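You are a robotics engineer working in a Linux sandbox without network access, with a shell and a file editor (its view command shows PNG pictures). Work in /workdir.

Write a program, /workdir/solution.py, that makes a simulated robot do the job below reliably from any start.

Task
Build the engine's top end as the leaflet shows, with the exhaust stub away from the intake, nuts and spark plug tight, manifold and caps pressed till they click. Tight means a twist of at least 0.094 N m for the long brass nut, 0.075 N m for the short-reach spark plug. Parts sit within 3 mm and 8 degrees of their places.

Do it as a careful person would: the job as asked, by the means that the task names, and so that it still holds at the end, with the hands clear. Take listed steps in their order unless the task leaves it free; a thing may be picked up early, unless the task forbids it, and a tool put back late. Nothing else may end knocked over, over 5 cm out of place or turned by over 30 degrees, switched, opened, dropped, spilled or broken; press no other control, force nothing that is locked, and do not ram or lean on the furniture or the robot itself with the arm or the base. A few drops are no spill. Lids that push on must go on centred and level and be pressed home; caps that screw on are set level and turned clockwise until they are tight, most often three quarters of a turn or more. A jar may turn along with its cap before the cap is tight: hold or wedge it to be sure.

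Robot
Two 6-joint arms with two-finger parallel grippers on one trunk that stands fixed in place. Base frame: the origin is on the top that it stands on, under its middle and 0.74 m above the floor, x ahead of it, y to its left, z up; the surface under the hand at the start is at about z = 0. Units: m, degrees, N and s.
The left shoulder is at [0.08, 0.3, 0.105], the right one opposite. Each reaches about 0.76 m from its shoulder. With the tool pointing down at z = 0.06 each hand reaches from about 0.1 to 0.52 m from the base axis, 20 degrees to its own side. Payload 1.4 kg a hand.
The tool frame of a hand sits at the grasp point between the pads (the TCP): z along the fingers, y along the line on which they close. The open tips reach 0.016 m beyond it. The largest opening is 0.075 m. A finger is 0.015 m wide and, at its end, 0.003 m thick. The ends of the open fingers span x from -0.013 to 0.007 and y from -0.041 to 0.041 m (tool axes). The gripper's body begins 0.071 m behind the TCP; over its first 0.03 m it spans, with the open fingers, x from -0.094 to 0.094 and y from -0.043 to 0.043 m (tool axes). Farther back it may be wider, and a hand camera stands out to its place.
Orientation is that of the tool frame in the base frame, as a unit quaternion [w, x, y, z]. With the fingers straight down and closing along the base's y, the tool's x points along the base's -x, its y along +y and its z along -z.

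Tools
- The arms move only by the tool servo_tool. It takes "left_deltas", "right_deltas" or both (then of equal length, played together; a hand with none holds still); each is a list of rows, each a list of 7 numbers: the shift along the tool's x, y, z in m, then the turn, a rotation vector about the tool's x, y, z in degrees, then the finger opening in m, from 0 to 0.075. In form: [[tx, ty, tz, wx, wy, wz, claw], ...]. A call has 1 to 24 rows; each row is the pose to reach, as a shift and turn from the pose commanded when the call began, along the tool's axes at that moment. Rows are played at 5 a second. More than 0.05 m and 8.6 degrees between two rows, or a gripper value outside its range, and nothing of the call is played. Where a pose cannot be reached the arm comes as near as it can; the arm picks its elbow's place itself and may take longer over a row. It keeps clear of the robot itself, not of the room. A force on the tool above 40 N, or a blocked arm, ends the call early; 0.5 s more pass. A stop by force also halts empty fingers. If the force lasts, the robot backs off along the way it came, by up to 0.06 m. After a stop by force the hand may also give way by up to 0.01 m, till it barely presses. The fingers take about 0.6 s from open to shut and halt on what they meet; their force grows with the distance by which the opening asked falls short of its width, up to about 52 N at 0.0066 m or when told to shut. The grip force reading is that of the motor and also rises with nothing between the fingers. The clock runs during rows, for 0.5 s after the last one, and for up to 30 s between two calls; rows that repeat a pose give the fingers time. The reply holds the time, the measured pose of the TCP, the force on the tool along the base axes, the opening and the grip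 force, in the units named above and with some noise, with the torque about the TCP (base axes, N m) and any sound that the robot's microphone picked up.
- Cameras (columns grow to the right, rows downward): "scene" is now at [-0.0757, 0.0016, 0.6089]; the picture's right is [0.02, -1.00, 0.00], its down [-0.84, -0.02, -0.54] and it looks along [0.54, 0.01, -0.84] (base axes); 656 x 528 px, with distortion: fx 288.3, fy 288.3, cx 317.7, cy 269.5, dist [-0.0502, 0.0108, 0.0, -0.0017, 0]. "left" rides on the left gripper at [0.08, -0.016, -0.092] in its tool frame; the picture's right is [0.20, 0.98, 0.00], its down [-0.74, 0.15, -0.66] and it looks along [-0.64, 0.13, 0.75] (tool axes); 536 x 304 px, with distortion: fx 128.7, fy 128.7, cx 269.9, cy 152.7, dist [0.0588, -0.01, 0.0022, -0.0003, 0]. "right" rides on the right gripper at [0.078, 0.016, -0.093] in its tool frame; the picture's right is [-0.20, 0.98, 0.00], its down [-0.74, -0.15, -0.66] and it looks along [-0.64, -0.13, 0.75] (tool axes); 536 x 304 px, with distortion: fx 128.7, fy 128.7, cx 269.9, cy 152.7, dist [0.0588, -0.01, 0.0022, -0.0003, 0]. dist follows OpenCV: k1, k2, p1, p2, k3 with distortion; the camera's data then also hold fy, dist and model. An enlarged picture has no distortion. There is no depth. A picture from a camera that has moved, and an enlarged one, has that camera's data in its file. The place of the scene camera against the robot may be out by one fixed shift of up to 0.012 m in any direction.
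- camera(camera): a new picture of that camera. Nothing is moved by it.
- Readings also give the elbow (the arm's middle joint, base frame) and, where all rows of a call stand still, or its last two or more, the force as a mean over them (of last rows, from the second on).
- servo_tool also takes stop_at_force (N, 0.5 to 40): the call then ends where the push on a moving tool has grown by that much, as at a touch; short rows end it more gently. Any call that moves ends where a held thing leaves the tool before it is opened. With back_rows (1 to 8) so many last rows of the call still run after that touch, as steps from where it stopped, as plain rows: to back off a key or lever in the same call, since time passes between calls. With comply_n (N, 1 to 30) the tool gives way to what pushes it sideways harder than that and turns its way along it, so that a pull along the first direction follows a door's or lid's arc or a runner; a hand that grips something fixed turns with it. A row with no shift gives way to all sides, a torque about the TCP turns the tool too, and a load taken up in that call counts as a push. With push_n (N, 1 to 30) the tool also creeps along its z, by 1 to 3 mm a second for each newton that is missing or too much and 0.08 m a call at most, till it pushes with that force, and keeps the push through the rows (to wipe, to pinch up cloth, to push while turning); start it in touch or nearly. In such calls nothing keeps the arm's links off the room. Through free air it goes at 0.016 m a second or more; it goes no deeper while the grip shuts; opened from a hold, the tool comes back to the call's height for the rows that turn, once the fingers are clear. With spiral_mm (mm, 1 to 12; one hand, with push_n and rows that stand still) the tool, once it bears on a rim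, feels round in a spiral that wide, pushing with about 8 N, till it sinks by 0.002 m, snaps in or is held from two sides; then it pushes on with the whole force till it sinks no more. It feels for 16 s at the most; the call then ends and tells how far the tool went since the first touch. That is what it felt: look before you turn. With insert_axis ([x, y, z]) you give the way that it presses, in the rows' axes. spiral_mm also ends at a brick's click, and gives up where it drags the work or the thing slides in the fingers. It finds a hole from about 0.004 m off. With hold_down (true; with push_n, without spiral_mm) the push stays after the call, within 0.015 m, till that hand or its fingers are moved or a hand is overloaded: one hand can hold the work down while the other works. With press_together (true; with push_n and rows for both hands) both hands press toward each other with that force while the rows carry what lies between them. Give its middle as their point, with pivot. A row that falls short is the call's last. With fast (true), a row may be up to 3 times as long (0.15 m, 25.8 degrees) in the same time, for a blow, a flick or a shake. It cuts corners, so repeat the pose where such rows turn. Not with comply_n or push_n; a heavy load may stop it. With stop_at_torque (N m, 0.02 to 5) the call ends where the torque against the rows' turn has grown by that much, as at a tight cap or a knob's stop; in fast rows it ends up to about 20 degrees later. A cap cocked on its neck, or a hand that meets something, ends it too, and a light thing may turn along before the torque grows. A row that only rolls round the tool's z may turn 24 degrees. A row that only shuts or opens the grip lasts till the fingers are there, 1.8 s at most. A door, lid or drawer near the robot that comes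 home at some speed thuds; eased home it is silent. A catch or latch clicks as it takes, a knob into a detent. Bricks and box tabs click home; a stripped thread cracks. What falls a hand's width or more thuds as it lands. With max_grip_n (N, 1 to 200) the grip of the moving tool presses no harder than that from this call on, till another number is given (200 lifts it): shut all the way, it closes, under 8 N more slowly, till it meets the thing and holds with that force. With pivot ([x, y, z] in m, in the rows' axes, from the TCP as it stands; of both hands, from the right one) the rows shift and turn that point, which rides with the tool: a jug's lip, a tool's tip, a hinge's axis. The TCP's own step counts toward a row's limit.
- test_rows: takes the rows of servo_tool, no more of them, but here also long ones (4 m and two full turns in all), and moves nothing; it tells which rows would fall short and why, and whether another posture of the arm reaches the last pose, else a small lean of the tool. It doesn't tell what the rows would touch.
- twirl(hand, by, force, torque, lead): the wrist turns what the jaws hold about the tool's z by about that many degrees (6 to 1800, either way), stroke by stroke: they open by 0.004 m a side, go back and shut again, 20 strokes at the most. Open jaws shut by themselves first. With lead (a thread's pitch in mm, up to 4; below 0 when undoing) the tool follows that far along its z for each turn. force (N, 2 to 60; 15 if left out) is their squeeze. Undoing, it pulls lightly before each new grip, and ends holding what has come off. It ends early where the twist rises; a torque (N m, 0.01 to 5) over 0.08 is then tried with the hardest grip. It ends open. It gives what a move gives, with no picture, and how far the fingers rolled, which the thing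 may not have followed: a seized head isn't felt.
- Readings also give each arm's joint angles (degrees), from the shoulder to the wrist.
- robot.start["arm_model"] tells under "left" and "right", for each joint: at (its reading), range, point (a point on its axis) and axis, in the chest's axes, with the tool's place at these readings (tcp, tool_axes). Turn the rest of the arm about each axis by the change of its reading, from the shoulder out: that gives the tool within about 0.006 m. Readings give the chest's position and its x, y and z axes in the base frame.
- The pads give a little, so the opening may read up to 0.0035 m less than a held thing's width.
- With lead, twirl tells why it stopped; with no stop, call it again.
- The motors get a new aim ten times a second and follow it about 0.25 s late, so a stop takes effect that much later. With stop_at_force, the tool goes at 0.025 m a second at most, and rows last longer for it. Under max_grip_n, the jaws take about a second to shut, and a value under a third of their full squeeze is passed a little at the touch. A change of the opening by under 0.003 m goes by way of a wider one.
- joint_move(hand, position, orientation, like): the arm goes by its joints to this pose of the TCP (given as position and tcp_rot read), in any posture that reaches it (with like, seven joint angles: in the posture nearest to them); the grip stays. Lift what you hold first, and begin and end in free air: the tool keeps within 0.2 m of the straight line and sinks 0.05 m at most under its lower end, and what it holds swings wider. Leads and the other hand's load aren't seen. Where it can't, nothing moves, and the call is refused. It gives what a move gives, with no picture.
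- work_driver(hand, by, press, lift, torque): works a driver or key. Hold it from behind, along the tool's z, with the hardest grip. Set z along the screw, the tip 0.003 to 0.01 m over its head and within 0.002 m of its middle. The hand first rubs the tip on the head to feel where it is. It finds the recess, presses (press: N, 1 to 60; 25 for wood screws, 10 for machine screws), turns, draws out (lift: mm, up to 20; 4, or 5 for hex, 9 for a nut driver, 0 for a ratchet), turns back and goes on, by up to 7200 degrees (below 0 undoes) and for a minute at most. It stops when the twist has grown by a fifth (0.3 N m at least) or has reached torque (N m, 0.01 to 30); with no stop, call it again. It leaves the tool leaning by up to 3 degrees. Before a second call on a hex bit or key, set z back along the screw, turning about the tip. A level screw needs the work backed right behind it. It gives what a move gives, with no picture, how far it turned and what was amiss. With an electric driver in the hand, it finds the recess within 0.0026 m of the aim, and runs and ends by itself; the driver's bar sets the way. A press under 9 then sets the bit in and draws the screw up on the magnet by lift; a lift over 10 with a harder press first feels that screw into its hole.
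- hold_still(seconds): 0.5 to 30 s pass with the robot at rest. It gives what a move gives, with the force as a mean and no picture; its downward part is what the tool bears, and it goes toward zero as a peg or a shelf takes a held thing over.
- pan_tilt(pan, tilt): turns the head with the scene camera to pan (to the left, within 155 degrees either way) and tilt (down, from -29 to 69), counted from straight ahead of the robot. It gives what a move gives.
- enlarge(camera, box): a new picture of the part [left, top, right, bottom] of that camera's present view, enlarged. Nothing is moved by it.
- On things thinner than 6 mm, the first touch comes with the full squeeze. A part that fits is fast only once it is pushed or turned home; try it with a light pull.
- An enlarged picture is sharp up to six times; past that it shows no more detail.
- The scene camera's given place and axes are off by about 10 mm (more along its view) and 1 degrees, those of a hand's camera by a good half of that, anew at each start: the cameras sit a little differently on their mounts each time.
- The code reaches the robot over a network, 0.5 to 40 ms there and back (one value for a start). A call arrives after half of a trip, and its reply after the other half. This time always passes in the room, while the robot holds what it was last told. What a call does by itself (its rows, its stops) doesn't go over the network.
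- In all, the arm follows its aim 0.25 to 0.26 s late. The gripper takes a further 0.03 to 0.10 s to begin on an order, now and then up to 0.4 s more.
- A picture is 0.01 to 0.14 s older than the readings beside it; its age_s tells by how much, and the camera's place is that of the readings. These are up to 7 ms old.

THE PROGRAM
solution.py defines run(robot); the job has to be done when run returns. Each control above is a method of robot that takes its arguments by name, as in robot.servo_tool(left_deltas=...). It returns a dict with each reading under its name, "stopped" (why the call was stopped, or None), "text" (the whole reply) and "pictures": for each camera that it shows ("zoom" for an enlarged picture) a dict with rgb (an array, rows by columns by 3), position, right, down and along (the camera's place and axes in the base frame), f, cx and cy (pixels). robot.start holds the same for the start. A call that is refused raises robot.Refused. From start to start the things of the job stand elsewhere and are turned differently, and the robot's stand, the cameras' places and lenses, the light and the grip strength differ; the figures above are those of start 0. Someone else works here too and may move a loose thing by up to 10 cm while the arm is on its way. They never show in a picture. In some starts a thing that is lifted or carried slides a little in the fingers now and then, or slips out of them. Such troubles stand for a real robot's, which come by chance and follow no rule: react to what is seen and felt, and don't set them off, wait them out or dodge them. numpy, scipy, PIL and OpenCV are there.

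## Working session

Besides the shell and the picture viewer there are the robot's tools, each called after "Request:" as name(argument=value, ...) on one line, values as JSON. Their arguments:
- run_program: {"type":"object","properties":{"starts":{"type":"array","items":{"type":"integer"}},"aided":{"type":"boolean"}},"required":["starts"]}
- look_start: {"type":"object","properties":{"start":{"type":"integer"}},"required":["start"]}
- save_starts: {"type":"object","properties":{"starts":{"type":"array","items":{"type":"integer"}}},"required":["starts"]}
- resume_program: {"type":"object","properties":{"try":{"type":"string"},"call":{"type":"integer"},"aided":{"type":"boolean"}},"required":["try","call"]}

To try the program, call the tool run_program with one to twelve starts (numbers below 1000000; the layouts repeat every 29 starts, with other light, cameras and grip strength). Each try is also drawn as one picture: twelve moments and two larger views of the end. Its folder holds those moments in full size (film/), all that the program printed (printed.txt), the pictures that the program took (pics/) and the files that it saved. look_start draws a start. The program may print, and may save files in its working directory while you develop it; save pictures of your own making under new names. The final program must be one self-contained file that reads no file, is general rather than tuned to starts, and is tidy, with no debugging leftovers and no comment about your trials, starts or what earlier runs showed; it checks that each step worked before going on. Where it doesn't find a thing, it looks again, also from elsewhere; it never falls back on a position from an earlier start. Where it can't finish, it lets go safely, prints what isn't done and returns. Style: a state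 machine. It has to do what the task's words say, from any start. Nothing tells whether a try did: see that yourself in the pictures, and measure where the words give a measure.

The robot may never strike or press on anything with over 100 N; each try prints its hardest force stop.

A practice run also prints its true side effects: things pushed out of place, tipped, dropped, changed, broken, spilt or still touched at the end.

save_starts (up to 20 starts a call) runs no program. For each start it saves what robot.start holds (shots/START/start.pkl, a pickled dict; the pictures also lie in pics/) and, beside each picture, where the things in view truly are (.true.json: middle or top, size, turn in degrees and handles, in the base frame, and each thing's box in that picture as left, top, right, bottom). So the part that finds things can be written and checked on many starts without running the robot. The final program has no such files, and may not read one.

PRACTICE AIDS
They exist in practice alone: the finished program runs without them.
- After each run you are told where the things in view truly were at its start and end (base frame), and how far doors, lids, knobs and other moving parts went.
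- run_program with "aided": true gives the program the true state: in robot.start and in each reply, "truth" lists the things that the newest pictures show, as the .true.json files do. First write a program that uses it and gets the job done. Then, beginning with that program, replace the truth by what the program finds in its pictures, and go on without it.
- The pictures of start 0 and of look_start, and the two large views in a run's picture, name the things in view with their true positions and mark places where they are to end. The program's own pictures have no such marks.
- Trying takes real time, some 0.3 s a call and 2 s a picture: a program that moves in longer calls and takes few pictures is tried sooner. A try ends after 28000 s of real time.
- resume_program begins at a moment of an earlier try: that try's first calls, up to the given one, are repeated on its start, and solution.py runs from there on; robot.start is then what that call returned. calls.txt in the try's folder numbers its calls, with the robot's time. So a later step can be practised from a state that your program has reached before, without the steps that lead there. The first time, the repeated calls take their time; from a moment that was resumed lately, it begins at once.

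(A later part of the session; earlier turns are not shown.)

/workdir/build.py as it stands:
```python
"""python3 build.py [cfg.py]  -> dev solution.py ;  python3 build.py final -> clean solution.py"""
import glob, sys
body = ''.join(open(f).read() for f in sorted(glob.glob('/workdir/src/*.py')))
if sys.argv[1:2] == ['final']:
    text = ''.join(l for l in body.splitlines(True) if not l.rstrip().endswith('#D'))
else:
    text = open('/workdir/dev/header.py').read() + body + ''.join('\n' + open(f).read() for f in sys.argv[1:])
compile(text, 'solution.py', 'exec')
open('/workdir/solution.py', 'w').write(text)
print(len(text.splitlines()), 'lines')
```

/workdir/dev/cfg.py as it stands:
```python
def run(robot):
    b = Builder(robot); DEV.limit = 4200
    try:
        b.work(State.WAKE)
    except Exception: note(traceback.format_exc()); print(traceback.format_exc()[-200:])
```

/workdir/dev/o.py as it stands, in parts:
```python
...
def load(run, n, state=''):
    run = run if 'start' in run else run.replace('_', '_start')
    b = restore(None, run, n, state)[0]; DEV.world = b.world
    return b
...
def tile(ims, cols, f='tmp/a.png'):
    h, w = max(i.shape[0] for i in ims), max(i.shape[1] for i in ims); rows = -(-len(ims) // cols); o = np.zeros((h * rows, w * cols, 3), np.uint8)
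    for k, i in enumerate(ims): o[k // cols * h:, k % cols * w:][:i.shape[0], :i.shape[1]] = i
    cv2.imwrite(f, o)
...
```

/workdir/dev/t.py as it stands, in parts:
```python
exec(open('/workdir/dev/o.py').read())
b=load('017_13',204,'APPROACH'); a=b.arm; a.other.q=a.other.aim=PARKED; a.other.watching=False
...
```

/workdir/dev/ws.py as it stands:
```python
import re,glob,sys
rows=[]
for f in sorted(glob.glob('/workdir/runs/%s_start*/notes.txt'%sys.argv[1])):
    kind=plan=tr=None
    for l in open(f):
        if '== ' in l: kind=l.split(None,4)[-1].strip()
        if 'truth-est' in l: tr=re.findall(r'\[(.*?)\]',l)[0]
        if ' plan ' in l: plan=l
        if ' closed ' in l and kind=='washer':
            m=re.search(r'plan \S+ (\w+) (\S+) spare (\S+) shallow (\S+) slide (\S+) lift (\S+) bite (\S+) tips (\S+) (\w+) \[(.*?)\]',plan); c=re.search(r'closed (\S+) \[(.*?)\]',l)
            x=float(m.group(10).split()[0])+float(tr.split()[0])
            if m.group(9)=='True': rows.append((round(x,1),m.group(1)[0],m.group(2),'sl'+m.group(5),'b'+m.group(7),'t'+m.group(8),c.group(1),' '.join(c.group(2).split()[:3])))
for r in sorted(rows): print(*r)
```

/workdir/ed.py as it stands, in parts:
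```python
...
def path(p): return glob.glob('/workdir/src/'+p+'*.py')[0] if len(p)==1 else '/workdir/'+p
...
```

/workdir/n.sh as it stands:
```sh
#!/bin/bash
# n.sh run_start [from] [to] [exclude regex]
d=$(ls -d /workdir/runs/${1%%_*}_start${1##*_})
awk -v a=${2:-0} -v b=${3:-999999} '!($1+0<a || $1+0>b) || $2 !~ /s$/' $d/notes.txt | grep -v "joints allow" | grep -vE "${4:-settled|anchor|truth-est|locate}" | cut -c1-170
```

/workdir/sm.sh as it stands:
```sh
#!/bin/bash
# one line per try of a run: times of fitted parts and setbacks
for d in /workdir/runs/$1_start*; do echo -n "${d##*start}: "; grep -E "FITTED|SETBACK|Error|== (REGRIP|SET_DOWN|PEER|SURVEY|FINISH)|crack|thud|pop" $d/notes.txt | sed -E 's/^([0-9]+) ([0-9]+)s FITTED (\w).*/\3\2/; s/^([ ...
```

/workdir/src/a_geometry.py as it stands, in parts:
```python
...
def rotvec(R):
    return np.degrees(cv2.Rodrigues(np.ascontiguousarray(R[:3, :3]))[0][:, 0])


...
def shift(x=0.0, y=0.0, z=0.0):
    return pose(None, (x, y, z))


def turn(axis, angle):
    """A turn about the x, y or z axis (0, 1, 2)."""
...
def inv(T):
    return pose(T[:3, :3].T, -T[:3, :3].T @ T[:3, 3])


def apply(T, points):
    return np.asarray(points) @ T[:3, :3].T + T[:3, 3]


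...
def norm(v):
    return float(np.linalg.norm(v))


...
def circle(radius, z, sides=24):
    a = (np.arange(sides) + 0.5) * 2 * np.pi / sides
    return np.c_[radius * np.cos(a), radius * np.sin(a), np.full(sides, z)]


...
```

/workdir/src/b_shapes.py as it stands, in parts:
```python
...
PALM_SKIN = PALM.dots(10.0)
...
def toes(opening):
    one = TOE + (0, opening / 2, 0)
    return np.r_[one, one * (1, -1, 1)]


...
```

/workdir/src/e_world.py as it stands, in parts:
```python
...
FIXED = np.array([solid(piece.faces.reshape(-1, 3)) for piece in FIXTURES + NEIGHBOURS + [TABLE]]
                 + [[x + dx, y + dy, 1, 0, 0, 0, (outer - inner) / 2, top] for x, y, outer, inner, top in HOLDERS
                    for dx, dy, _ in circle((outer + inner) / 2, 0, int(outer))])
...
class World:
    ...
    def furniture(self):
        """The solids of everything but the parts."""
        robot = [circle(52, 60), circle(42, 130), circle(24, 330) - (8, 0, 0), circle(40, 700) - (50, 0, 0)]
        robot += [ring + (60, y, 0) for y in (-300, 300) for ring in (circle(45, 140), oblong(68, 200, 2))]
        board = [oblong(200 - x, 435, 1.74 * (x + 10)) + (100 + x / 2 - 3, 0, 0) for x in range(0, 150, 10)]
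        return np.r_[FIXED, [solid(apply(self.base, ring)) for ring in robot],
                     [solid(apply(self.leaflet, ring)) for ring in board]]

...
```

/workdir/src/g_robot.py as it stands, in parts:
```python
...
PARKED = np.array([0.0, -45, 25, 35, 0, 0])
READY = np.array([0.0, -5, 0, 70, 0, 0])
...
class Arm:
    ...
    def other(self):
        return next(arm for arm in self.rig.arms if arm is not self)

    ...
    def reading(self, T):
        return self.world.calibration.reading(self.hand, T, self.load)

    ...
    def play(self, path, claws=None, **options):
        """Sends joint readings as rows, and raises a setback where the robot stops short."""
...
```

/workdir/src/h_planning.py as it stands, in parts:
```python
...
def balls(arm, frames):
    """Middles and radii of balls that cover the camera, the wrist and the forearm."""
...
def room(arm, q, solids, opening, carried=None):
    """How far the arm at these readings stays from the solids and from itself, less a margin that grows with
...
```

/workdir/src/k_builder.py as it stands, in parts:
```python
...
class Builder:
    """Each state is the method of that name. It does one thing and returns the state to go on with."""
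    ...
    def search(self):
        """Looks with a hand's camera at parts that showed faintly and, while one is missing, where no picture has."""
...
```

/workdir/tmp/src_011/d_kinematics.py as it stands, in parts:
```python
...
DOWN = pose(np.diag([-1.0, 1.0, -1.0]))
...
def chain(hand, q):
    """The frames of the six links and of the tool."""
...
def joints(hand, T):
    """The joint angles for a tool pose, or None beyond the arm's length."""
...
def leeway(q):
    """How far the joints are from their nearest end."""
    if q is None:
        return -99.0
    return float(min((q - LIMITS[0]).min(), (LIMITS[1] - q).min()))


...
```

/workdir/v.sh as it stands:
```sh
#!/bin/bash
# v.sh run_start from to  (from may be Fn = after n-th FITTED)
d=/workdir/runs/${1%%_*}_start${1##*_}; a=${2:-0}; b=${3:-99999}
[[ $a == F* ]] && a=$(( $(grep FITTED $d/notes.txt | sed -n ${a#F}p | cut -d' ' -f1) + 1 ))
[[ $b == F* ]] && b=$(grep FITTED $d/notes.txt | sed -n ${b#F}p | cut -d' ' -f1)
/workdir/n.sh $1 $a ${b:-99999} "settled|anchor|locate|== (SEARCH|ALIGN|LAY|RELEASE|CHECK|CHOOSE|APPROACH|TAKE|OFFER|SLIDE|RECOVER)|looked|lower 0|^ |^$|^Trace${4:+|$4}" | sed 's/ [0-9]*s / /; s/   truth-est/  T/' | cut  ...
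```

```bash
cd /workdir && ./sm.sh 017; cat dev/o.py; python3 dev/ws.py 017 | head -70
```

```text
11: d141 d181 <130 SET_DOWN> b244 c275 h304 h334 w387 w431 w474 [362 fingers missed the part] [364 a pose is out of reach] [373 fingers missed the part] [375 a pose is out of reach] [385 fingers missed the part] [393 fingers missed the part] [395 a pose is out of reach] [407 fingers missed the part] [409 a pose is out of reach] [417 fingers missed the part] [419 a pose is out of reach] [435 fingers missed the part] w841 n971 n1108 n1239 [642 a pose is out of reach] [645 a pose is out of reach] [649 a pose is out of reach] [653 a pose is out of reach] [655 a pose is out of reach] [659 a pose is out of reach] [661 a pose is out of reach] [665 a pose is out of reach] [667 a pose is out of reach] [671 a pose is out of reach] [675 a pose is out of reach] [677 a pose is out of reach] [681 a pose is out of reach] [683 a pose is out of reach] <683 FINISH> wall 2285 cpu 423
13: d128 d163 b198 c229 h262 [207 part isn't where it was seen] <207 SURVEY> [323 part isn't where it was seen] <323 SURVEY> <386 FINISH> wall 1124 cpu 204
14: d121 d162 b203 c239 h269 h295 w330 w398 w428 <367 SET_DOWN> w517 n638 n779 n909 n1030 s1131 s1165 <728 SET_DOWN> [737 there is no clear way] [737 there is no clear way] [737 there is no clear way] [737 there is no clear way] [737 there is no clear way] [737 there is no clear way] [737 there is no clear way] [737 there is no clear way] [737 there is no clear way] [737 there is no clear way] [737 there is no clear way] [737 there is no clear way] [737 there is no clear way] <737 FINISH> wall 2293 cpu 370
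15: d105 <162 SET_DOWN> d319 b377 <309 SET_DOWN> c451 h491 h533 w595 w650 w702 [553 fingers missed the part] [564 fingers missed the part] [580 fingers missed the part] [582 a pose is out of reach] [595 fingers missed the part] [605 fingers missed the part] [615 stopped in row 1 (left hand): the ] [623 fingers missed the part] w1084 n1214 n1362 n1493 n1614 s1712 s1742 r1772 m1799 r1821 <1044 FINISH> wall 3157 cpu 402
5: d167 d222 b255 <181 SET_DOWN> c304 h334 h364 w411 w462 w512 [339 fingers missed the part] [348 fingers missed the part] [357 fingers missed the part] w662 n785 n908 [492 a pose is out of reach] [495 a pose is out of reach] [498 a pose is out of reach] [500 a pose is out of reach] [502 a pose is out of reach] [504 a pose is out of reach] [506 a pose is out of reach] [508 a pose is out of reach] [510 a pose is out of reach] [512 a pose is out of reach] [514 a pose is out of reach] [516 a pose is out of reach] [518 a pose is out of reach] [520 a pose is out of reach] <520 FINISH> wall 1588 cpu 290
6: d198 d244 <199 REGRIP> [202 fingers missed the part] b319 c365 h395 h431 w460 w497 [360 fingers missed the part] <362 SURVEY> w565 [406 fingers missed the part] w692 n828 n951 n1083 n1208 s1309 s1338 <769 SET_DOWN> <795 SET_DOWN> <818 SET_DOWN> r1529 m1556 {905 pop} <1017 SET_DOWN> <1160 SET_DOWN> <1302 SET_DOWN> [1309 stopped in row 2 (right hand): the]     if time.time() - DEV.wall > DEV.limit or os.path.exists('/workdir/ TimeoutError: dev limit wall 4220 cpu 274
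7: d152 d197 b233 <196 SET_DOWN> c283 h319 h357 w404 w444 w485 [365 stopped in row 1 (left hand): the ] [375 fingers missed the part] [383 fingers missed the part] [393 fingers missed the part] [402 stopped in row 1 (left hand): the ] w698 n830 n984 n1120 [613 a pose is out of reach] [623 a pose is out of reach] n1288 s1395 s1430 r1457 [782 part isn't where it was seen] <782 SURVEY> [924 stopped in row 3 (right hand): the] <929 REGRIP> m1681 {963 pop} <968 REGRIP> <1088 SET_DOWN> <1228 SET_DOWN>     if time.time() - DEV.wall > DEV.limit or os.path.exists('/workdir/ TimeoutError: dev limit wall 4228 cpu 326
8: d127 d167 b210 [160 part isn't where it was seen] <160 SURVEY> c445 h472 [302 a pose is out of reach] [308 a pose is out of reach] [312 a pose is out of reach] [314 a pose is out of reach] [316 a pose is out of reach] [318 a pose is out of reach] [320 a pose is out of reach] [322 a pose is out of reach] [324 a pose is out of reach] [326 a pose is out of reach] [328 a pose is out of reach] [330 a pose is out of reach] [332 a pose is out of reach] [338 a pose is out of reach] <338 FINISH> wall 821 cpu 146
"""offline: load the built sources and a saved state"""
import sys, glob, os
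os.chdir('/workdir')
src = open('dev/header.py').read() + ''.join(open(f).read() for f in sorted(glob.glob('src/*.py')))
exec(compile(src, 'all', 'exec'), globals())
DEV.out = print; Part.suspect = False; View.explained = None; World.unseen = np.zeros((0, 3))
import json
from PIL import Image
def pic(run, n):
    f = glob.glob('/workdir/runs/%s/pics/%03d_*.png' % (run, n))[0]
    d = json.load(open(f[:-3] + 'json')); d['rgb'] = np.array(Image.open(f).convert('RGB')); v = View(d); v.number = n
    return v
def load(run, n, state=''):
    run = run if 'start' in run else run.replace('_', '_start')
    b = restore(None, run, n, state)[0]; DEV.world = b.world
    return b
np.set_printoptions(precision=1, suppress=True, linewidth=160)
def looks(run):
    """yields (state, n, builder after, views) for every survey or search step"""
    run = run if 'start' in run else run.replace('_', '_start')
    fs = sorted(glob.glob('marks/%s/*.pkl' % run), key=lambda f: (int(os.path.basename(f)[:4]), os.path.getmtime(f)))
    st = [(int(os.path.basename(f)[:4]), os.path.basename(f)[5:-4]) for f in fs]
    calls = {int(l.split()[0]): l.split()[-1] for l in open('runs/%s/calls.txt' % run)}
    pics = sorted(int(os.path.basename(f).split('_')[0]) for f in glob.glob('runs/%s/pics/*zoom.png' % run))
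    num = dict(zip([n for n in calls if calls[n] == 'enlarge'], pics))
    for (n, s), (m, t) in zip(st, st[1:]):
        ns = [k for k in range(n + 1, m + 1) if k in num]
        if s in ('SURVEY', 'SEARCH') and ns:
            b = load(run, m, t); vs = [pic(run, num[k]) for k in ns]
            if s == 'SURVEY':
                vs = [v for v in vs if v.width > 600]
                for v in vs: v.T = b.rig.head_pose(); v.near = b.rig.stands() + [x for a in b.rig.arms for x in a.bodies()]
            else:
                a = min(b.rig.arms, key=lambda a: norm((b.world.base @ vs[0].read - a.camera_pose())[:3, 3]))
                for v in vs: v.T = a.camera_pose(); v.wood = b.rig.lenses[a.hand].wood; v.near = b.rig.stands() + a.other.bodies() + [x for x in a.bodies() if x[0] not in (WRIST, LENS)]
            yield s, m, b, vs
def draw(v, items, k=1.0):
    im = cv2.resize(v.rgb[:, :, ::-1], None, fx=k, fy=k)
    for shape, T, c in items:
        for u, w in v.project(apply(T, outline(shape, T, v.eye, most=400)[0])) * k:
            if 0 <= u < im.shape[1] and 0 <= w < im.shape[0]: im[int(w), int(u)] = c
    return im
def tile(ims, cols, f='tmp/a.png'):
    h, w = max(i.shape[0] for i in ims), max(i.shape[1] for i in ims); rows = -(-len(ims) // cols); o = np.zeros((h * rows, w * cols, 3), np.uint8)
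    for k, i in enumerate(ims): o[k // cols * h:, k % cols * w:][:i.shape[0], :i.shape[1]] = i
    cv2.imwrite(f, o)
def last_views(run, n, state, k):
    """the builder saved at call n and its last k pictures"""
    run = run if 'start' in run else run.replace('_', '_start')
    calls = {int(l.split()[0]): l.split()[-1] for l in open('runs/%s/calls.txt' % run)}
    pics = sorted(int(os.path.basename(f).split('_')[0]) for f in glob.glob('runs/%s/pics/*zoom.png' % run))
    num = dict(zip([m for m in calls if calls[m] == 'enlarge'][::-1], pics[::-1]))
    b = load(run, n, state); vs = [pic(run, num[m]) for m in sorted(m for m in num if m <= n)[-k:]]
    for v in vs:
        if v.width > 600: v.T = b.rig.head_pose(); v.near = b.rig.stands() + [x for a in b.rig.arms for x in a.bodies()]
        else:
            a = min(b.rig.arms, key=lambda a: norm((b.world.base @ v.read - a.camera_pose())[:3, 3]))
            v.T = a.camera_pose(); v.wood = b.rig.lenses[a.hand].wood; v.near = b.rig.stands() + a.other.bodies() + [x for x in a.bodies() if x[0] not in (WRIST, LENS)]
    return b, vs
-0.7 l -10 sl0 b2.1 t8.2 13.70 -0.38 -0.81 -0.15
4.4 l -20 sl0 b1.5 t9.3 12.70 -0.90 0.01 1.11
17.7 l -20 sl1 b1.0 t2.6 0.00 -3.39 0.25 1.50
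17.8 l 10 sl1 b1.5 t2.2 13.00 2.65 0.01 0.38
18.4 l -10 sl2 b1.3 t3.6 12.90 -3.19 -0.70 -0.09
19.5 l -15 sl2 b0.8 t3.5 13.20 0.96 0.80 0.44
20.4 l -10 sl2 b1.3 t2.6 13.70 -2.50 1.87 -0.12
21.2 l -10 sl2 b1.2 t2.6 13.30 -1.99 -1.45 -0.16
21.4 l -45 sl1 b1.4 t0.8 12.60 -1.85 -0.83 1.14
21.5 l -15 sl2 b0.8 t1.9 0.00 -5.56 -0.25 1.19
21.6 l -20 sl2 b0.3 t2.2 0.00 -3.05 -0.53 1.75
22.2 l -20 sl2 b0.2 t1.4 0.00 -1.00 -0.86 2.59
22.2 l -20 sl2 b0.3 t2.1 0.00 -0.47 0.71 2.26
22.2 l -20 sl2 b0.4 t1.6 0.00 -3.53 -1.76 1.19
22.4 l -20 sl2 b0.3 t1.8 0.00 -3.60 -1.13 2.52
22.4 l -20 sl2 b0.5 t2.1 0.00 0.66 -4.58 3.18
22.4 l -50 sl2 b0.2 t2.1 12.70 -0.20 -0.92 0.22
22.5 l -15 sl2 b1.0 t2.0 0.00 -3.03 -1.18 2.21
22.5 l -20 sl2 b0.3 t1.3 0.00 -1.03 3.40 3.28
22.5 l -20 sl2 b0.3 t1.6 0.00 -3.72 0.26 1.86
22.6 l -20 sl2 b0.2 t0.8 0.00 -1.04 -3.69 2.82
22.6 l -20 sl2 b0.3 t1.1 0.00 -1.19 -0.55 3.24
22.6 l -20 sl2 b0.3 t1.6 0.00 -3.84 0.48 0.61
22.6 l -20 sl2 b0.3 t1.8 0.00 -3.33 0.95 1.19
22.6 l -20 sl2 b0.4 t2.3 0.00 -2.21 1.39 1.62
22.6 l -20 sl2 b0.5 t0.9 0.00 -1.02 -2.63 2.43
22.6 l -20 sl2 b0.5 t1.5 0.00 -0.03 0.44 2.14
22.6 r 10 sl-2 b1.0 t2.5 0.00 -2.46 -8.75 0.92
22.6 r 15 sl-1 b1.0 t2.0 0.00 -1.64 -1.43 0.64
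22.7 l -45 sl1 b1.7 t0.5 0.00 -0.09 0.67 3.11
22.7 r -50 sl1 b1.6 t1.6 12.70 -2.94 -0.20 -1.16
120.8 l -15 sl0 b2.0 t40.0 13.40 -3.54 0.51 -0.66
```

```bash
cd /workdir && for s in 5 7 8 11; do echo "== $s"; grep -E "out of reach" runs/017_start$s/notes.txt | grep '!!' | cut -c1-420 | awk '{k=$0; sub(/^[0-9]+ [0-9]+s/,"",k); gsub(/[0-9.]+/,"",k); if(!(k in seen)){seen[k]=1; print}}'; done; ls dev; cat src/d_kinematics.py | head -70
```

```text
== 5
491 921s !! {'left hand out of reach, approached as far as the arm can': "row 1 (row 1: the arm would meet the robot's body; short by 0.003 m and 0.0 degrees)"}
== 7
613 1129s !! {'right hand out of reach, approached as far as the arm can': "row 1 (row 1: the arm would meet the robot's body; short by 0.004 m and 1.0 degrees)"}
== 8
301 477s !! {'left hand out of reach, approached as far as the arm can': "row 2 (row 2: the arm would meet the robot's body; short by 0.004 m and 0.0 degrees)"}
== 11
363 501s !! {'left hand out of reach, approached as far as the arm can': "row 1 (row 1: the arm can't take that pose from this posture; short by 0.0 m and 3.0 degrees)"}
641 1248s !! {'right hand out of reach, approached as far as the arm can': "row 6 (row 6: the arm would meet the robot's body; short by 0.012 m and 0.0 degrees)"}
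__pycache__
ba1.py
ba2.pkl
ba2.py
ba3.pkl
ba3.py
ba4.py
bal.py
base0.py
cal1.py
cal2.py
cal3.py
cal4.py
cal5.py
cal6.py
cal7.py
cal8.py
cfg.py
cfg013.py
d1.py
d2.py
du.py
f1.py
f2.pkl
f2.py
header.py
jt.py
mos.py
names.py
o.py
p0.py
p1.py
pf.py
probe.py
prof.py
rt.py
s1.py
sc.pkl
sc.py
sc2.py
sv.py
t.py
t1.py
t2.py
why.py
ws.py


# ---------------------------------------------------------------- kinematics

SIDE = {"left": 1, "right": -1}
DOWN = pose(np.diag([-1.0, 1.0, -1.0]))
FLANGE = pose(np.array([[0, 0, 1.0], [0, 1, 0], [-1, 0, 0]]), (166.3, 0, -44))
AXES = (2, 1, 1, 1, 2, 0)
LINKS = ((0, 0, 0), (20, 0, 0), (0, 0, 264), (245, 0, 60), (74, 0, 0), (0, 0, 0))
LIMITS = ((-148, -88, -72, -88, -88, -118), (148, 118, 85, 88, 88, 118))
STIFFNESS = (80, 80, 80, 10, 10, 10)
MASSES = ((1, 1.3, (0, 0, 132)), (2, 0.9, (122, 0, 54)), (3, 0.47, (60, 0, 50)), (4, 0.4, (10, 0, 0)),
          (5, 0.6, (65, 0, -3)))


def foot(hand):
    return np.array([60.0, 300.0 * SIDE[hand], 105.0])


def chain(hand, q):
    """The frames of the six links and of the tool."""
    frames, T = [], shift(*foot(hand))
    for axis, link, angle in zip(AXES, LINKS, q):
        joint = turn(axis, angle)
        joint[:3, 3] = link
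        T = T @ joint
        frames.append(T)
    return frames + [T @ FLANGE]


def joints(hand, T):
    """The joint angles for a tool pose, or None beyond the arm's length."""
    wrist = T @ inv(FLANGE)
    x, y, z = wrist[:3, 3] - foot(hand)
    swing = math.degrees(math.atan2(y, x))
    M = turn(2, -swing) @ wrist
    sway, pitch = math.asin(max(-1, min(1, M[1, 0]))), math.atan2(-M[2, 0], M[0, 0])
    roll = math.atan2(-M[1, 2], M[1, 1])
    out, up = math.hypot(x, y) - 20 - 74 * math.cos(pitch), z + 74 * math.sin(pitch)
    upper, fore = 264, math.hypot(245, 60)
    cosine = (out * out + up * up - upper * upper - fore * fore) / (2 * upper * fore)
    if abs(cosine) > 1:
        return None
    bend = math.acos(cosine)
    shoulder = math.atan2(out, up) - math.atan2(fore * math.sin(bend), upper + fore * cosine)
    elbow = bend - math.atan2(245, 60)
    return np.r_[swing, np.degrees([shoulder, elbow, pitch - shoulder - elbow, sway, roll])]


def leeway(q):
    """How far the joints are from their nearest end."""
    if q is None:
        return -99.0
    return float(min((q - LIMITS[0]).min(), (LIMITS[1] - q).min()))


def burden(frames, load):
    """The torques (N m) that gravity puts on the joints with a load (kg) in the hand."""
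    torque = np.zeros(6)
    for link, mass, centre in (*MASSES, (6, load, (0, 0, 15))):
        x, y, _ = apply(frames[link], centre)
        for j in range(1, min(link, 5) + 1):
            axis, origin = frames[j][:3, AXES[j]], frames[j][:3, 3]
            torque[j] += 0.00981 * mass * (axis[1] * (x - origin[0]) - axis[0] * (y - origin[1]))
    return torque


class Calibration:
    """A Kalman filter for where the bench stands and for how cameras and joints differ from their readings.
```

```bash
cd /workdir && f=$(ls runs/*/probe.txt | tail -1); echo $f; head -3 $f | cut -c1-700; cat > dev/probe.py <<'E'
def run(robot):
    b = Builder(robot); rng = np.random.default_rng(1); out = []
    for arm in b.rig.arms: arm.play(arm.rows([READY, PARKED], 45))
    arm = b.rig.arms[0]; arm.play(arm.rows([READY + (-30, 0, 0, 0, 0, 0)], 45))
    start = inv(chain('left', arm.sent)[-1])
    while len(out) < 420:
        z, az = rng.choice((8, 20, 45, 80)), rng.uniform(-75, 150)
        lean, roll, sway = rng.uniform(-35, 35), rng.uniform(-115, 115), rng.uniform(-25, 25) * rng.integers(2)
        qs = []
        for r in np.linspace(270, 40, 24):
            x, y = r * turn(2, az)[:2, 0]
            T = shift(x, y, z) @ turn(2, math.degrees(math.atan2(y - 300, x - 60))) @ turn(1, lean) @ turn(0, sway) @ turn(2, roll) @ DOWN
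            q = joints('left', T)
            if leeway(q) > 0 and math.hypot(x - 60, y - 300) > 170: qs.append(q)
        if len(qs) < 8: continue
        rows = [np.r_[D[:3, 3] / 1000, rotvec(D), 0.025].tolist() for q in qs for D in [start @ chain('left', q)[-1]]]
        try: out.append((qs, robot.test_rows(left_deltas=rows)['text']))
        except robot.Refused as e: out.append((qs, 'REFUSED ' + str(e)))
    pickle.dump(out, open('/workdir/tmp/probe.pkl', 'wb'))
E
python3 build.py dev/probe.py
```

```text
runs/016_start2/probe.txt
0 0s 15 0 0 right hand would fall short: row 10, 11, 12, 13, 14, 15, 16, 17, 18, 19, 20, 21, 22, 23, 24 (row 10: the arm would meet the robot's body; short by 0.007 m and 0.0 degrees; no clear posture reaches the last pose from here)
0 0s 15 0 50 right hand would fall short: row 15, 16, 17, 18, 19, 20, 21, 22, 23, 24 (row 15: the arm would meet the robot's body; short by 0.003 m and 0.0 degrees; no clear posture reaches the last pose from here)
0 0s 15 0 90 right hand would fall short: row 15, 16, 17, 18, 19, 20, 21, 22, 23, 24 (row 15: the arm would meet the robot's body; short by 0.009 m and 0.0 degrees; no clear posture reaches the last pose from here)
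2552 lines
```

Request:
run_program(starts=[5], aided=true)

```text
start 5: the program ran to its end; ended at 23 s after 423 calls; force stops 0; side effects: none; picture: runs/018_start5/film.png
truly, at the start (base frame, m): hollow dowel middle [0.064, -0.069, 0.01], turned 32.0 degrees; hollow dowel middle [0.41, 0.155, 0.01], turned 163.0 degrees; green base gasket middle [0.257, 0.28, 0.018], turned -90.0 degrees; finned cylinder middle [0.429, 0.274, 0.028], turned -180.0 degrees; copper head gasket middle [0.258, 0.39, 0.018], turned -90.0 degrees; cylinder head middle [0.419, 0.474, 0.012], turned -84.0 degrees; thick head washer middle [0.333, 0.415, 0.011], turned -88.0 degrees; thick head washer middle [0.31, 0.352, 0.011], turned -89.0 degrees; thick head washer middle [0.329, 0.294, 0.011], turned -94.0 degrees; thick head washer middle [0.331, 0.25, 0.011], turned -90.0 degrees; reed valve middle [0.482, 0.004, 0.018], turned -22.0 degrees; long brass nut middle [0.426, 0.077, 0.009], turned 52.0 degrees; long brass nut middle [0.229, -0.366, 0.009], turned 86.0 degrees; long brass nut middle [0.199, 0.04, 0.009], turned 40.0 degrees; long brass nut middle [0.092, -0.141, 0.009], turned -131.0 degrees; short-reach spark plug middle [0.257, -0.125, 0.043], turned 58.0 degrees
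truly, at the end (base frame, m): hollow dowel middle [0.064, -0.069, 0.01], turned 32.0 degrees; hollow dowel middle [0.41, 0.155, 0.01], turned 163.0 degrees; green base gasket middle [0.257, 0.28, 0.018], turned -90.0 degrees; finned cylinder middle [0.429, 0.274, 0.028], turned -180.0 degrees; copper head gasket middle [0.258, 0.39, 0.018], turned -90.0 degrees; cylinder head middle [0.419, 0.474, 0.012], turned -84.0 degrees; thick head washer middle [0.333, 0.415, 0.011], turned -88.0 degrees; thick head washer middle [0.31, 0.352, 0.011], turned -89.0 degrees; thick head washer middle [0.329, 0.294, 0.011], turned -94.0 degrees; thick head washer middle [0.331, 0.25, 0.011], turned -90.0 degrees; reed valve middle [0.482, 0.004, 0.018], turned -22.0 degrees; long brass nut middle [0.426, 0.077, 0.009], turned 52.0 degrees; long brass nut middle [0.229, -0.366, 0.009], turned 86.0 degrees; long brass nut middle [0.199, 0.04, 0.009], turned 40.0 degrees; long brass nut middle [0.092, -0.141, 0.009], turned -131.0 degrees; short-reach spark plug middle [0.257, -0.125, 0.043], turned 58.0 degrees
```

```bash
cd /workdir && cat > dev/pr2.py <<'E'
exec(open('/workdir/dev/o.py').read())
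out = pickle.load(open('tmp/probe.pkl', 'rb'))
kinds = collections.Counter(re.sub(r'[\d.,]+ ?', '', t)[:150] for _, t in out)
for k, v in kinds.most_common(): print(v, k)
b = load('017_5', 492, 'RECOVER'); arm = b.rig.arms[0]
E
python3 dev/pr2.py
```

```text
349 left hand would fall short: row (row : the arm would meet the robot's body; short by m and degrees; no clear posture reaches the last pose from here)
34 left hand would fall short: row (row : the arm would meet the robot's body; short by m and degrees; no clear posture reaches the last pose from here; 
18 left hand would fall short: row (row : joint at its end (is at the shoulder); short by m and degrees; no clear posture reaches the last pose from here
11 left hand would fall short: row (row : the arm would meet the other arm; short by m and degrees; no clear posture reaches the last pose from here)
5 every row is in reach
2 left hand would fall short: row (row : the arm would meet the other arm; short by m and degrees; no clear posture reaches the last pose from here; it 
1 left hand would fall short: row (row : the arm would meet the other arm; short by m and degrees; another posture of the arm reaches the last pose)
```

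```bash
cd /workdir && cat > dev/pr2.py <<'E'
exec(open('/workdir/dev/o.py').read())
out = pickle.load(open('tmp/probe.pkl', 'rb'))
b = load('017_5', 492, 'RECOVER'); arm = b.rig.arms[0]
data = []
for qs, t in out:
    m = re.search(r"\(row (\d+): the arm would meet the robot's body; short by ([\d.]+) m", t)
    if not m or int(m.group(1)) < 2: continue
    k, short = int(m.group(1)) - 1, 1000 * float(m.group(2))
    A, B = chain('left', qs[k - 1])[-1], chain('left', qs[k])[-1]
    d = norm((A - B)[:3, 3])
    if d > 11: continue
    q = qs[k] + (qs[k - 1] - qs[k]) * min(short / d, 1)
    fr = np.array(chain('left', q)); mid, rad = balls(arm, fr)
    data.append((q, fr, mid, rad))
print(len(data))
if __name__ == '__main__':
    rows = []
    for q, fr, mid, rad in data:
        tips = apply(fr[-1], toes(25)); palm = apply(fr[-1], PALM_SKIN)
        r = lambda p: np.hypot(p[:, 0], p[:, 1])
        rows.append(np.r_[fr[-1][:3, 3], q[[0, 4, 5]], r(tips).min(), r(palm).min(), r(mid)[[0, 3, 4, 5]], r(mid)[6:].min(), room(arm, q, b.world.furniture()[len(FIXED):len(FIXED) + 4], 25)])
    rows = np.array(rows); np.set_printoptions(precision=0)
    print('x y z q1 q5 q6 tips palm lens w1 w2 m fore room'); print(np.percentile(rows, (0, 5, 25, 50, 75, 95, 100), 0).round().astype(int))
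    print(rows[::9].round().astype(int))
E
python3 dev/pr2.py
```

```text
274
x y z q1 q5 q6 tips palm lens w1 w2 m fore room
[[-146 -202    8 -134  -31 -116   31    3    7   62   50   36   10  -52]
 [ -84  -79    8 -124  -21  -94   50   21   25   74   69   55   55  -33]
 [  38  -21   20  -94   -4  -61   69   42   62   97   99   99   88  -11]
 [  74   37   45  -86    0  -11   91   55  137  113  117  125  112    6]
 [  97   82   80  -80    4   46  115   66  191  127  136  154  135   20]
 [ 131  118   80  -73   19   95  156   92  222  150  162  188  164   21]
 [ 172  149   80  -63   31  117  227  175  251  237  231  275  192   21]]
[[-120  105   20 -113  -17  -84  155   51  220  110  115   80  137   -3]
 [ -77  149   20 -123    4  -78  160   71  240  114  115  123  118  -33]
 [  68   96   45  -81    4  -57  110   49   63  111  111  130  108    7]
 [-133   77   80 -121   -3  -71  144   59  234  108  109  106  116  -33]
 [  28  115    8  -75  -12  -78  109   66   50  130  135  137  136  -14]
 [  39   89   80 -108    4   48   78   43  199  113  131   88  157   21]
 [  63  -47   45  -87  -20  109   62   14  185   82  101  138   79   -1]
 [  86  -22   45  -88   19  -72   88   61   32  105   98  137   73  -42]
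 [ 119 -202   20  -78   -3  -72  227  166  163  217  198  233  123   21]
 [  43  -25   80  -90   -1  -22   40   14   68   71   66   93   62  -10]
 [ 129   53   80  -95   29   14  132   26  176   68   50   39   56    4]
 [  93   57   45  -73    1  -80   98   95   29  147  146  154  146  -11]
 [  97   23   20  -80    4  -30   85   63   57  132  137  171  112   12]
 [ 149   15   20  -90   16   87  149   38  201   80   76  112   64   12]
 [ 107 -119   80  -91    4   98  155   32  195   78   59   84   56    0]
 [  60  -59   20  -89    0   -4   71   51   52  110  105  148   65    4]
 [  65   58   45 -104    8   67   71   42  195  115  143  103  182   13]
 [  80   38   20  -82  -20   84   75   26  200   89  106  103  108    9]
 [  83  -29    8  -84    0  -13   71   65   53  134  141  183   89   12]
 [  74  119   20  -72    1  -92  131  104   46  156  151  151  149   -2]
 [ 105   48   20  -71    1  -85  107  108   31  156  156  167  157  -10]
 [  95  -56   45  -86    1    9  100   47  106   92   83  100   84   21]
 [  24  -74   80 -101   -1   62   61   41  109  102  108  158   10  -31]
 [  55  -57   80  -84    1  -84   69   47   48   95   91  106   92  -23]
 [  74  -52   20  -77  -23   -2   78   52   96  120  131  146  127   19]
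 [  34   90   80 -109    2   55   77   46  181  101  112   69  126    9]
 [ -59   78   45 -134   18   22   77   76  137  153  169  188  164    1]
 [  90  -30   20  -78  -14    1   77   62  106  129  135  162  122   21]
 [  78   45    8  -77  -22   36   69   37  200  114  140  127  158   18]
 [  90   -3   80  -78    2  -63   82   84    7  133  133  161  121  -10]
 [ 120   64   20  -88    3  101  121   54  216  120  129   93  145   21]]
```

```bash
cd /workdir && cat > dev/pr3.py <<'E'
__name__ = 'x'; exec(open('/workdir/dev/pr2.py').read())
from scipy.optimize import least_squares
F = np.array([d[1] for d in data]); s = np.linspace(0, 1, 15)[None, :, None]
def seg(a, b): return a[:, None] + s * (b - a)[:, None]
def pt(k, p): return F[:, k, :3, :3] @ np.array(p, float) + F[:, k, :3, 3]
def dist(P, a, b):
    a, b = np.array(a), np.array(b); t = np.clip((P - a) @ (b - a) / ((b - a) @ (b - a)), 0, 1)
    return np.linalg.norm(P - a - t[..., None] * (b - a), axis=-1).min(1)
def parts(p):
    S = [(seg(pt(6, (p[0], 0, p[1])), pt(6, (p[2], 0, p[3]))), p[4]), (seg(pt(3, (0, 0, 0)), pt(4, (0, 0, 0))), p[5]), (seg(pt(2, (0, 0, 0)), pt(3, (0, 0, 0))), p[6]), (seg(pt(6, (p[14], p[15], p[16])), pt(6, (p[14], p[15], p[16] + 1))), p[17])]
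    Tk = [((p[7], 0, p[8]), (p[9], 0, p[10]), 0), ((p[11], 0, 100), (p[12], 0, 600), p[13])]
    return np.array([dist(P, a, b) - r - R for P, r in S for a, b, R in Tk])
best = None; rng = np.random.default_rng(0)
p0 = np.array([0, 0, -44, -166, 85, 80, 80, 0, 0, 0, 100, 0, -68, -20, 78, -16, -92, 30.0])
for k in range(14):
    st = p0 + rng.normal(0, 12, len(p0)) * (k > 0)
    r = least_squares(lambda p: np.r_[parts(p).min(0), 0.02 * (p - p0)], st, loss='soft_l1', f_scale=2, max_nfev=80)
    if best is None or r.cost < best.cost: best = r
np.set_printoptions(precision=1)
e = parts(best.x).min(0); print(best.cost, best.x); print(np.percentile(e, (0, 2, 10, 50, 90, 98, 100))); print(np.bincount(parts(best.x).argmin(0)))
E
python3 dev/pr3.py
```

```text
274
3285.5473292389643 [ -26.8  -65.6  -35.1  -85.4  121.4   80.    89.3   -2.5   36.1   24.6  -28.7   -2.6 -200.3  -27.1   86.8  -19.4 -112.2   63.6]
[-34.8 -20.4 -11.2   0.   12.   20.3 107.4]
[154  71   0   0   0  12   3  34]
```

```bash
cd /workdir && cat > dev/pr3.py <<'E'
__name__ = 'x'; exec(open('/workdir/dev/pr2.py').read())
ims = []
for name, f in (('tips', lambda fr, m: apply(fr[-1], toes(25))), ('palm', lambda fr, m: apply(fr[-1], PALM_SKIN)), ('lens', lambda fr, m: m[:1]), ('w1', lambda fr, m: m[3:5]), ('m', lambda fr, m: m[5:6]), ('fore', lambda fr, m: m[6] + np.linspace(0, 1, 60)[:, None] * (m[-1] - m[6]))):
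    im = np.zeros((340, 340, 3), np.uint8)
    for q, fr, mid, rad in data:
        for x, y, z in f(fr, mid):
            cv2.circle(im, (int(170 - y), int(170 - x)), 0 if name in ('palm', 'tips', 'fore') else 2, (0, 255, 0) if z < 40 else (0, 255, 255) if z < 100 else (0, 0, 255) if z < 160 else (255, 160, 0), -1)
    for r in (50, 100): cv2.circle(im, (170, 170), r, (128, 128, 128), 1)
    cv2.putText(im, name, (4, 20), 0, 0.6, (255, 255, 255), 1); ims.append(im)
tile(ims, 3)
E
python3 dev/pr3.py
```

```text
274
```

View /workdir/tmp/a.png

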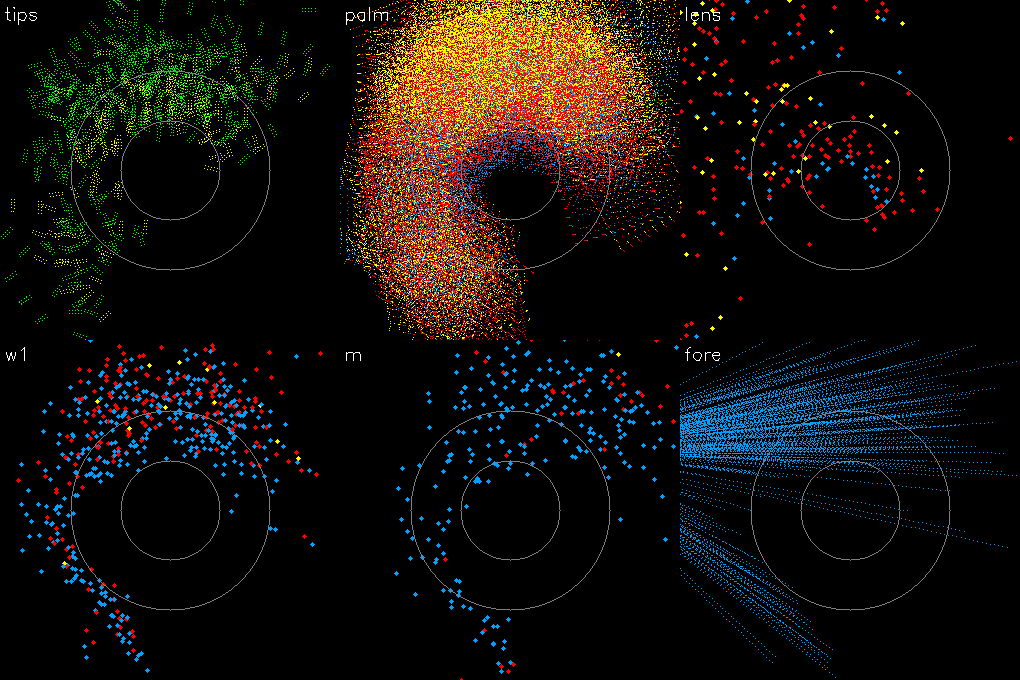

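```bash
cd /workdir && cat > dev/pr3.py <<'E'
exec(open('/workdir/dev/o.py').read())
for run, n in (('017_5', 492), ('017_5', 508), ('017_7', 613), ('017_7', 623), ('017_8', 302), ('017_8', 320), ('017_11', 642), ('017_11', 661)):
    b = load(run, n, 'RECOVER'); a = b.arm
    fs = sorted(glob.glob('marks/%s/*.pkl' % run.replace('_', '_start')), key=os.path.getmtime); k = [i for i, f in enumerate(fs) if '%04d_REC' % n in f][0]
    fr = np.array(chain(a.hand, a.q)); m, _ = balls(a, fr)
    print(run, n, os.path.basename(fs[k - 1]), a.hand, 'q', a.q.round(), 'tcp', fr[-1][:3, 3].round(), 'lens', m[0].round(), 'w', m[3].round(), 'm', m[5].round(), 'open', round(a.opening), '\n   goal', a.reading(b.grasp.tool).round(), 'other', a.other.q.round(), 'room', room(a, a.q, b.world.furniture()[len(FIXED):], a.opening))
E
python3 dev/pr3.py; grep -A3 -B3 "^491 " runs/017_start5/log.txt | cut -c1-200
```

```text
017_5 492 0487_TAKE.pkl left q [-89.  30.  -3.  37.  -3.  13.] tcp [  69. -166.   40.] lens [ 78. -50.  88.] w [  65. -154.  162.] m [  68. -174.  234.] open 26 
   goal [-89.  31.  -3.  37.  -3.  13.] other [  0. -45.  25.  35.  -0.  -0.] room 20.64
017_5 508 0506_APPROACH.pkl left q [-88.  36. -21.  62. -16.  68.] tcp [  74. -166.   68.] lens [ 166. -105.  130.] w [  65. -155.  191.] m [  81. -191.  254.] open 26 
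   goal [-87.  37. -15.  55. -18.  74.] other [  0. -45.  25.  35.  -0.  -0.] room 20.64
017_7 613 0612_TAKE.pkl right q [  47.  -24.   54.   74.   32. -111.] tcp [  99. -178.   44.] lens [ 210. -257.   86.] w [ 127. -187.  164.] m [ 187. -162.  198.] open 27 
   goal [  47.  -23.   58.   68.   33. -110.] other [ 19.  -6.  16.  65. -40.  63.] room 6.623620223999024
017_7 623 0618_TAKE.pkl right q [  53.  -27.   55.   70.   29. -103.] tcp [ 100. -176.   40.] lens [ 207. -254.   93.] w [ 118. -182.  162.] m [ 172. -152.  203.] open 27 
   goal [  53.  -26.   58.   66.   29. -103.] other [  0. -45.  25.  35.  -1.   0.] room 7.899018478393555
017_8 302 0300_TAKE.pkl left q [-58. -33.  56.  57. -28.  55.] tcp [ 96. 157.  46.] lens [142. 277. 103.] w [118. 164. 167.] m [160. 142. 224.] open 72 
   goal [-58. -30.  63.  48. -27.  54.] other [-19. -13.  21.  58.  42. -58.] room 19.257080688476563
017_8 320 0318_APPROACH.pkl left q [-55. -33.  54.  62. -28.  57.] tcp [101. 163.  58.] lens [146. 283. 116.] w [121. 170. 179.] m [165. 148. 235.] open 72 
   goal [-54. -31.  63.  51. -28.  58.] other [ -0. -45.  25.  36.   0.  -0.] room 15.421145095825196
017_11 642 0639_APPROACH.pkl right q [-55.   9.  36.  82.   2.   3.] tcp [ 123. -372.   69.] lens [ 141. -363.  200.] w [ 178. -462.  132.] m [ 219. -523.  146.] open 27 
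   goal [-55.  17.  42.  69.   2.   3.] other [ 10. -17.  24.  53. -37.  50.] room 8.776777267456055
017_11 661 0659_APPROACH.pkl right q [-55.   8.  36.  83.   2.   3.] tcp [ 121. -373.   73.] lens [ 139. -363.  204.] w [ 176. -462.  137.] m [ 217. -523.  151.] open 27 
   goal [-55.  17.  42.  69.   2.   3.] other [ -0. -45.  25.  35.   0.   0.] room 7.86961555480957
488 918s servo_tool left 1 {} [71.2 -165.8 57.5] F [1.00 -6.90 1.60] M [0.09 -0.02 0.00] w 26.50 0.00 wall 1528 cpu 274
489 919s servo_tool left 1 {} [69.5 -166.5 53.5] F [-0.20 -2.60 2.40] M [0.06 0.02 -0.03] w 26.50 0.10 wall 1529 cpu 274
490 920s servo_tool left 3 {} [69.3 -166.3 40.8] F [0.20 -3.80 0.70] M [0.03 -0.05 0.04] w 26.50 0.20 wall 1529 cpu 274
491 921s servo_tool left 1 {} [68.8 -166.0 39.5] F [-0.40 1.50 0.10] M [0.03 -0.03 0.05] w 26.50 0.00 wall 1530 cpu 274
492 921s joint_move right 0 {'hand': 'left', 'position': [0.06880000000000001, -0.166, 0.03949999999999992], 'orientation': [0.16299600664816233, 0.7619813316858735, 0.6059851535454586, -0.15999608014
493 923s servo_tool left 2 {'max_grip_n': 200} [69.1 -166.4 39.6] F [0.40 0.50 -0.60] M [-0.04 0.03 -0.02] w 32.80 0.10 wall 1531 cpu 274
494 924s servo_tool left 4 {} [69.9 -165.7 64.9] F [-0.20 -2.10 -0.80] M [-0.05 0.01 0.02] w 32.80 0.10 wall 1532 cpu 274
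```

```bash
cd /workdir && ./v.sh 017_15 F15 F19 "refind|plan|placing|T " ; echo; ./v.sh 017_6 F17 912 "refind|plan|placing|T "; grep -E "^(89[5-9]|90[0-6]) " runs/017_start6/log.txt | cut -c1-150
```

```text
948 closed 18.90 [1.56 0.31 1.37 -0.26 0.07 -0.30]
955 inspect 0.60 [0.67 0.39 0.80] [-0.38 -0.38 -0.39 0.52 0.23 -0.47]
958 == PRESS suppressor cap
962 press 6 0 [-1.39 -0.79 -0.58 -0.38 0.98 0.12]
963 !! {'heard': 'snap'}
963 press 10 0 [-1.97 -1.20 -2.45 -0.44 1.06 0.12]
964 released [2.74 2.57 1.42 0.41 -0.17 0.09]
969 check suppressor cap 0.63 [0.80 0.21 0.79] [0.75 0.05 -0.24 0.06 -0.01 0.50] home 0.63
969 FITTED suppressor cap
971   T [-4.18 1.45 1.06] z [0.00 35.0] tilt 0 yaw 158.00
976 closed 20.80 [-0.12 -0.21 -0.12 -0.33 0.76 0.10]
983 inspect 0.62 [0.63 0.00 0.62] [0.09 0.50 -0.43 -0.57 -1.15 2.80]
983   T [-1.18 0.71 1.10] z [88.0 124.0] tilt 0 yaw 85.00
986 == ENTER reed valve
987 peck [0.08 -1.07 16.0 -0.21 0.50 0.18] sunk 3.98
988 stir [2.33 -1.74 14.9 0.18 0.04 -0.41] sunk 5.11
990 released [0.17 -0.47 0.08 0.07 0.23 0.01]
995 check reed valve 0.66 [0.64 0.00 0.69] [0.04 -0.26 0.23 -0.45 -0.22 0.13] home 0.66
995   T [-0.67 0.33 1.23] z [60.0 95.0] tilt 0 yaw 88.00
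995 FITTED reed valve
1000 closed 27.00 [-0.56 -1.68 1.21 -0.60 0.20 0.32]
1007 inspect 0.65 [0.70 0.00 0.61] [-1.18 0.06 -0.07 -0.33 -0.12 -0.04]
1010 == PRESS manifold
1013 press 6 0 [-0.77 -1.86 0.39 -0.81 0.45 0.06]
1014 !! {'heard': 'snap'}
1014 press 10 0 [-0.46 -1.72 -0.72 -0.82 0.45 0.05]
1015 released [-0.68 -0.52 -0.71 -0.65 0.56 0.21]
1020 check manifold 0.68 [0.70 0.00 0.64] [-0.18 -0.08 0.79 -0.10 -0.02 -0.18] home 0.68
1020 FITTED manifold
1026 closed 33.20 [-0.62 0.16 0.70 -0.23 0.18 0.05]
1033 inspect 0.66 [0.69 0.00 0.69] [0.08 -0.01 -0.28 -0.17 0.15 0.03]
1035 == PRESS red cap
1037 press 6 0 [-1.14 -2.07 0.87 -1.07 0.96 -0.00]
1038 !! {'heard': 'snap'}
1038 press 10 0 [-0.82 -1.61 -1.61 -0.95 0.63 0.09]
1039 released [-0.37 0.72 -2.64 -0.27 0.60 0.26]
1044 check red cap 0.61 [0.69 0.00 0.66] [-0.06 -0.37 0.05 -0.33 0.12 -0.08] home 0.61
1044 FITTED red cap
1044 == FINISH 

868 closed 27.60 [0.73 -0.46 1.46 -0.08 0.35 0.28]
875 inspect 0.72 [0.75 0.00 0.71] [-0.42 0.04 0.26 -0.19 -0.20 0.03]
877 == PRESS manifold
879 !! {'heard': 'snap'}
880 released [-0.25 0.91 -0.58 -0.09 0.31 -0.14]
885 check manifold 0.69 [0.72 0.00 0.70] [-0.00 -0.09 0.73 -0.09 -0.08 -0.26] home 0.69
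885 FITTED manifold
892 closed 33.30 [-1.01 -0.08 -1.88 0.11 -0.01 0.02]
899 inspect 0.72 [0.72 0.00 0.76] [0.15 0.03 -0.49 -0.03 -0.21 0.00]
901 == PRESS red cap
903 press 6 0 [0.76 -0.68 0.88 -0.08 -0.09 0.03]
904 press 10 0 [0.84 -1.22 -0.23 -0.24 -0.14 0.03]
905 !! {'heard': 'snap, pop'}
905 press 14 0 [0.52 -0.87 -2.15 -0.24 -0.15 0.13]
906 press 4 3 [1.01 -0.65 -0.33 0.28 -0.50 0.11]
907 press 12 0 [0.85 -1.08 -1.38 -0.04 -0.38 0.08]
908 press 15 1.50 [0.84 -1.07 -1.84 -0.32 -0.25 0.20]
909 press 20 0 [0.55 -1.17 -2.52 -0.38 -0.11 0.10]
TimeoutError: dev limit
895 1571s servo_tool right 14 {} [306.6 -120.4 132.4] F [1.70 0.20 0.40] M [-0.02 0.02 0.00] w 33.30 49.80 wall 2824 cpu 248
900 1573s servo_tool right 1 {} [307.0 -121.1 129.9] F [0.70 1.40 0.80] M [0.02 0.06 0.00] w 33.30 50.10 wall 2831 cpu 248
901 1573s servo_tool right 1 {} [308.1 -121.8 129.7] F [-6.10 -0.70 -1.80] M [-0.05 -0.06 -0.07] w 33.30 49.70 wall 2833 cpu 248
902 1574s servo_tool right 2 {} [308.9 -122.0 120.9] F [1.40 1.30 1.20] M [-0.03 0.02 -0.03] w 33.30 50.00 wall 2834 cpu 248
903 1576s servo_tool right 3 {} [309.0 -122.4 118.1] F [2.10 1.40 5.40] M [-0.07 0.00 0.03] w 33.30 49.90 wall 2836 cpu 248
904 1576s servo_tool right 2 {} [308.7 -122.4 117.1] F [0.20 0.90 9.40] M [-0.02 0.00 0.00] w 33.30 49.40 wall 2838 cpu 248
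905 1577s servo_tool right 2 {} [307.9 -121.4 115.6] F [2.30 1.70 15.4] M [-0.12 0.13 0.00] w 33.30 49.80 wall 2840 cpu 248
906 1581s servo_tool right 17 {} [308.8 -122.2 117.0] F [-2.10 0.20 3.60] M [-0.07 0.03 -0.01] w 33.30 50.00 wall 2847 cpu 248
```

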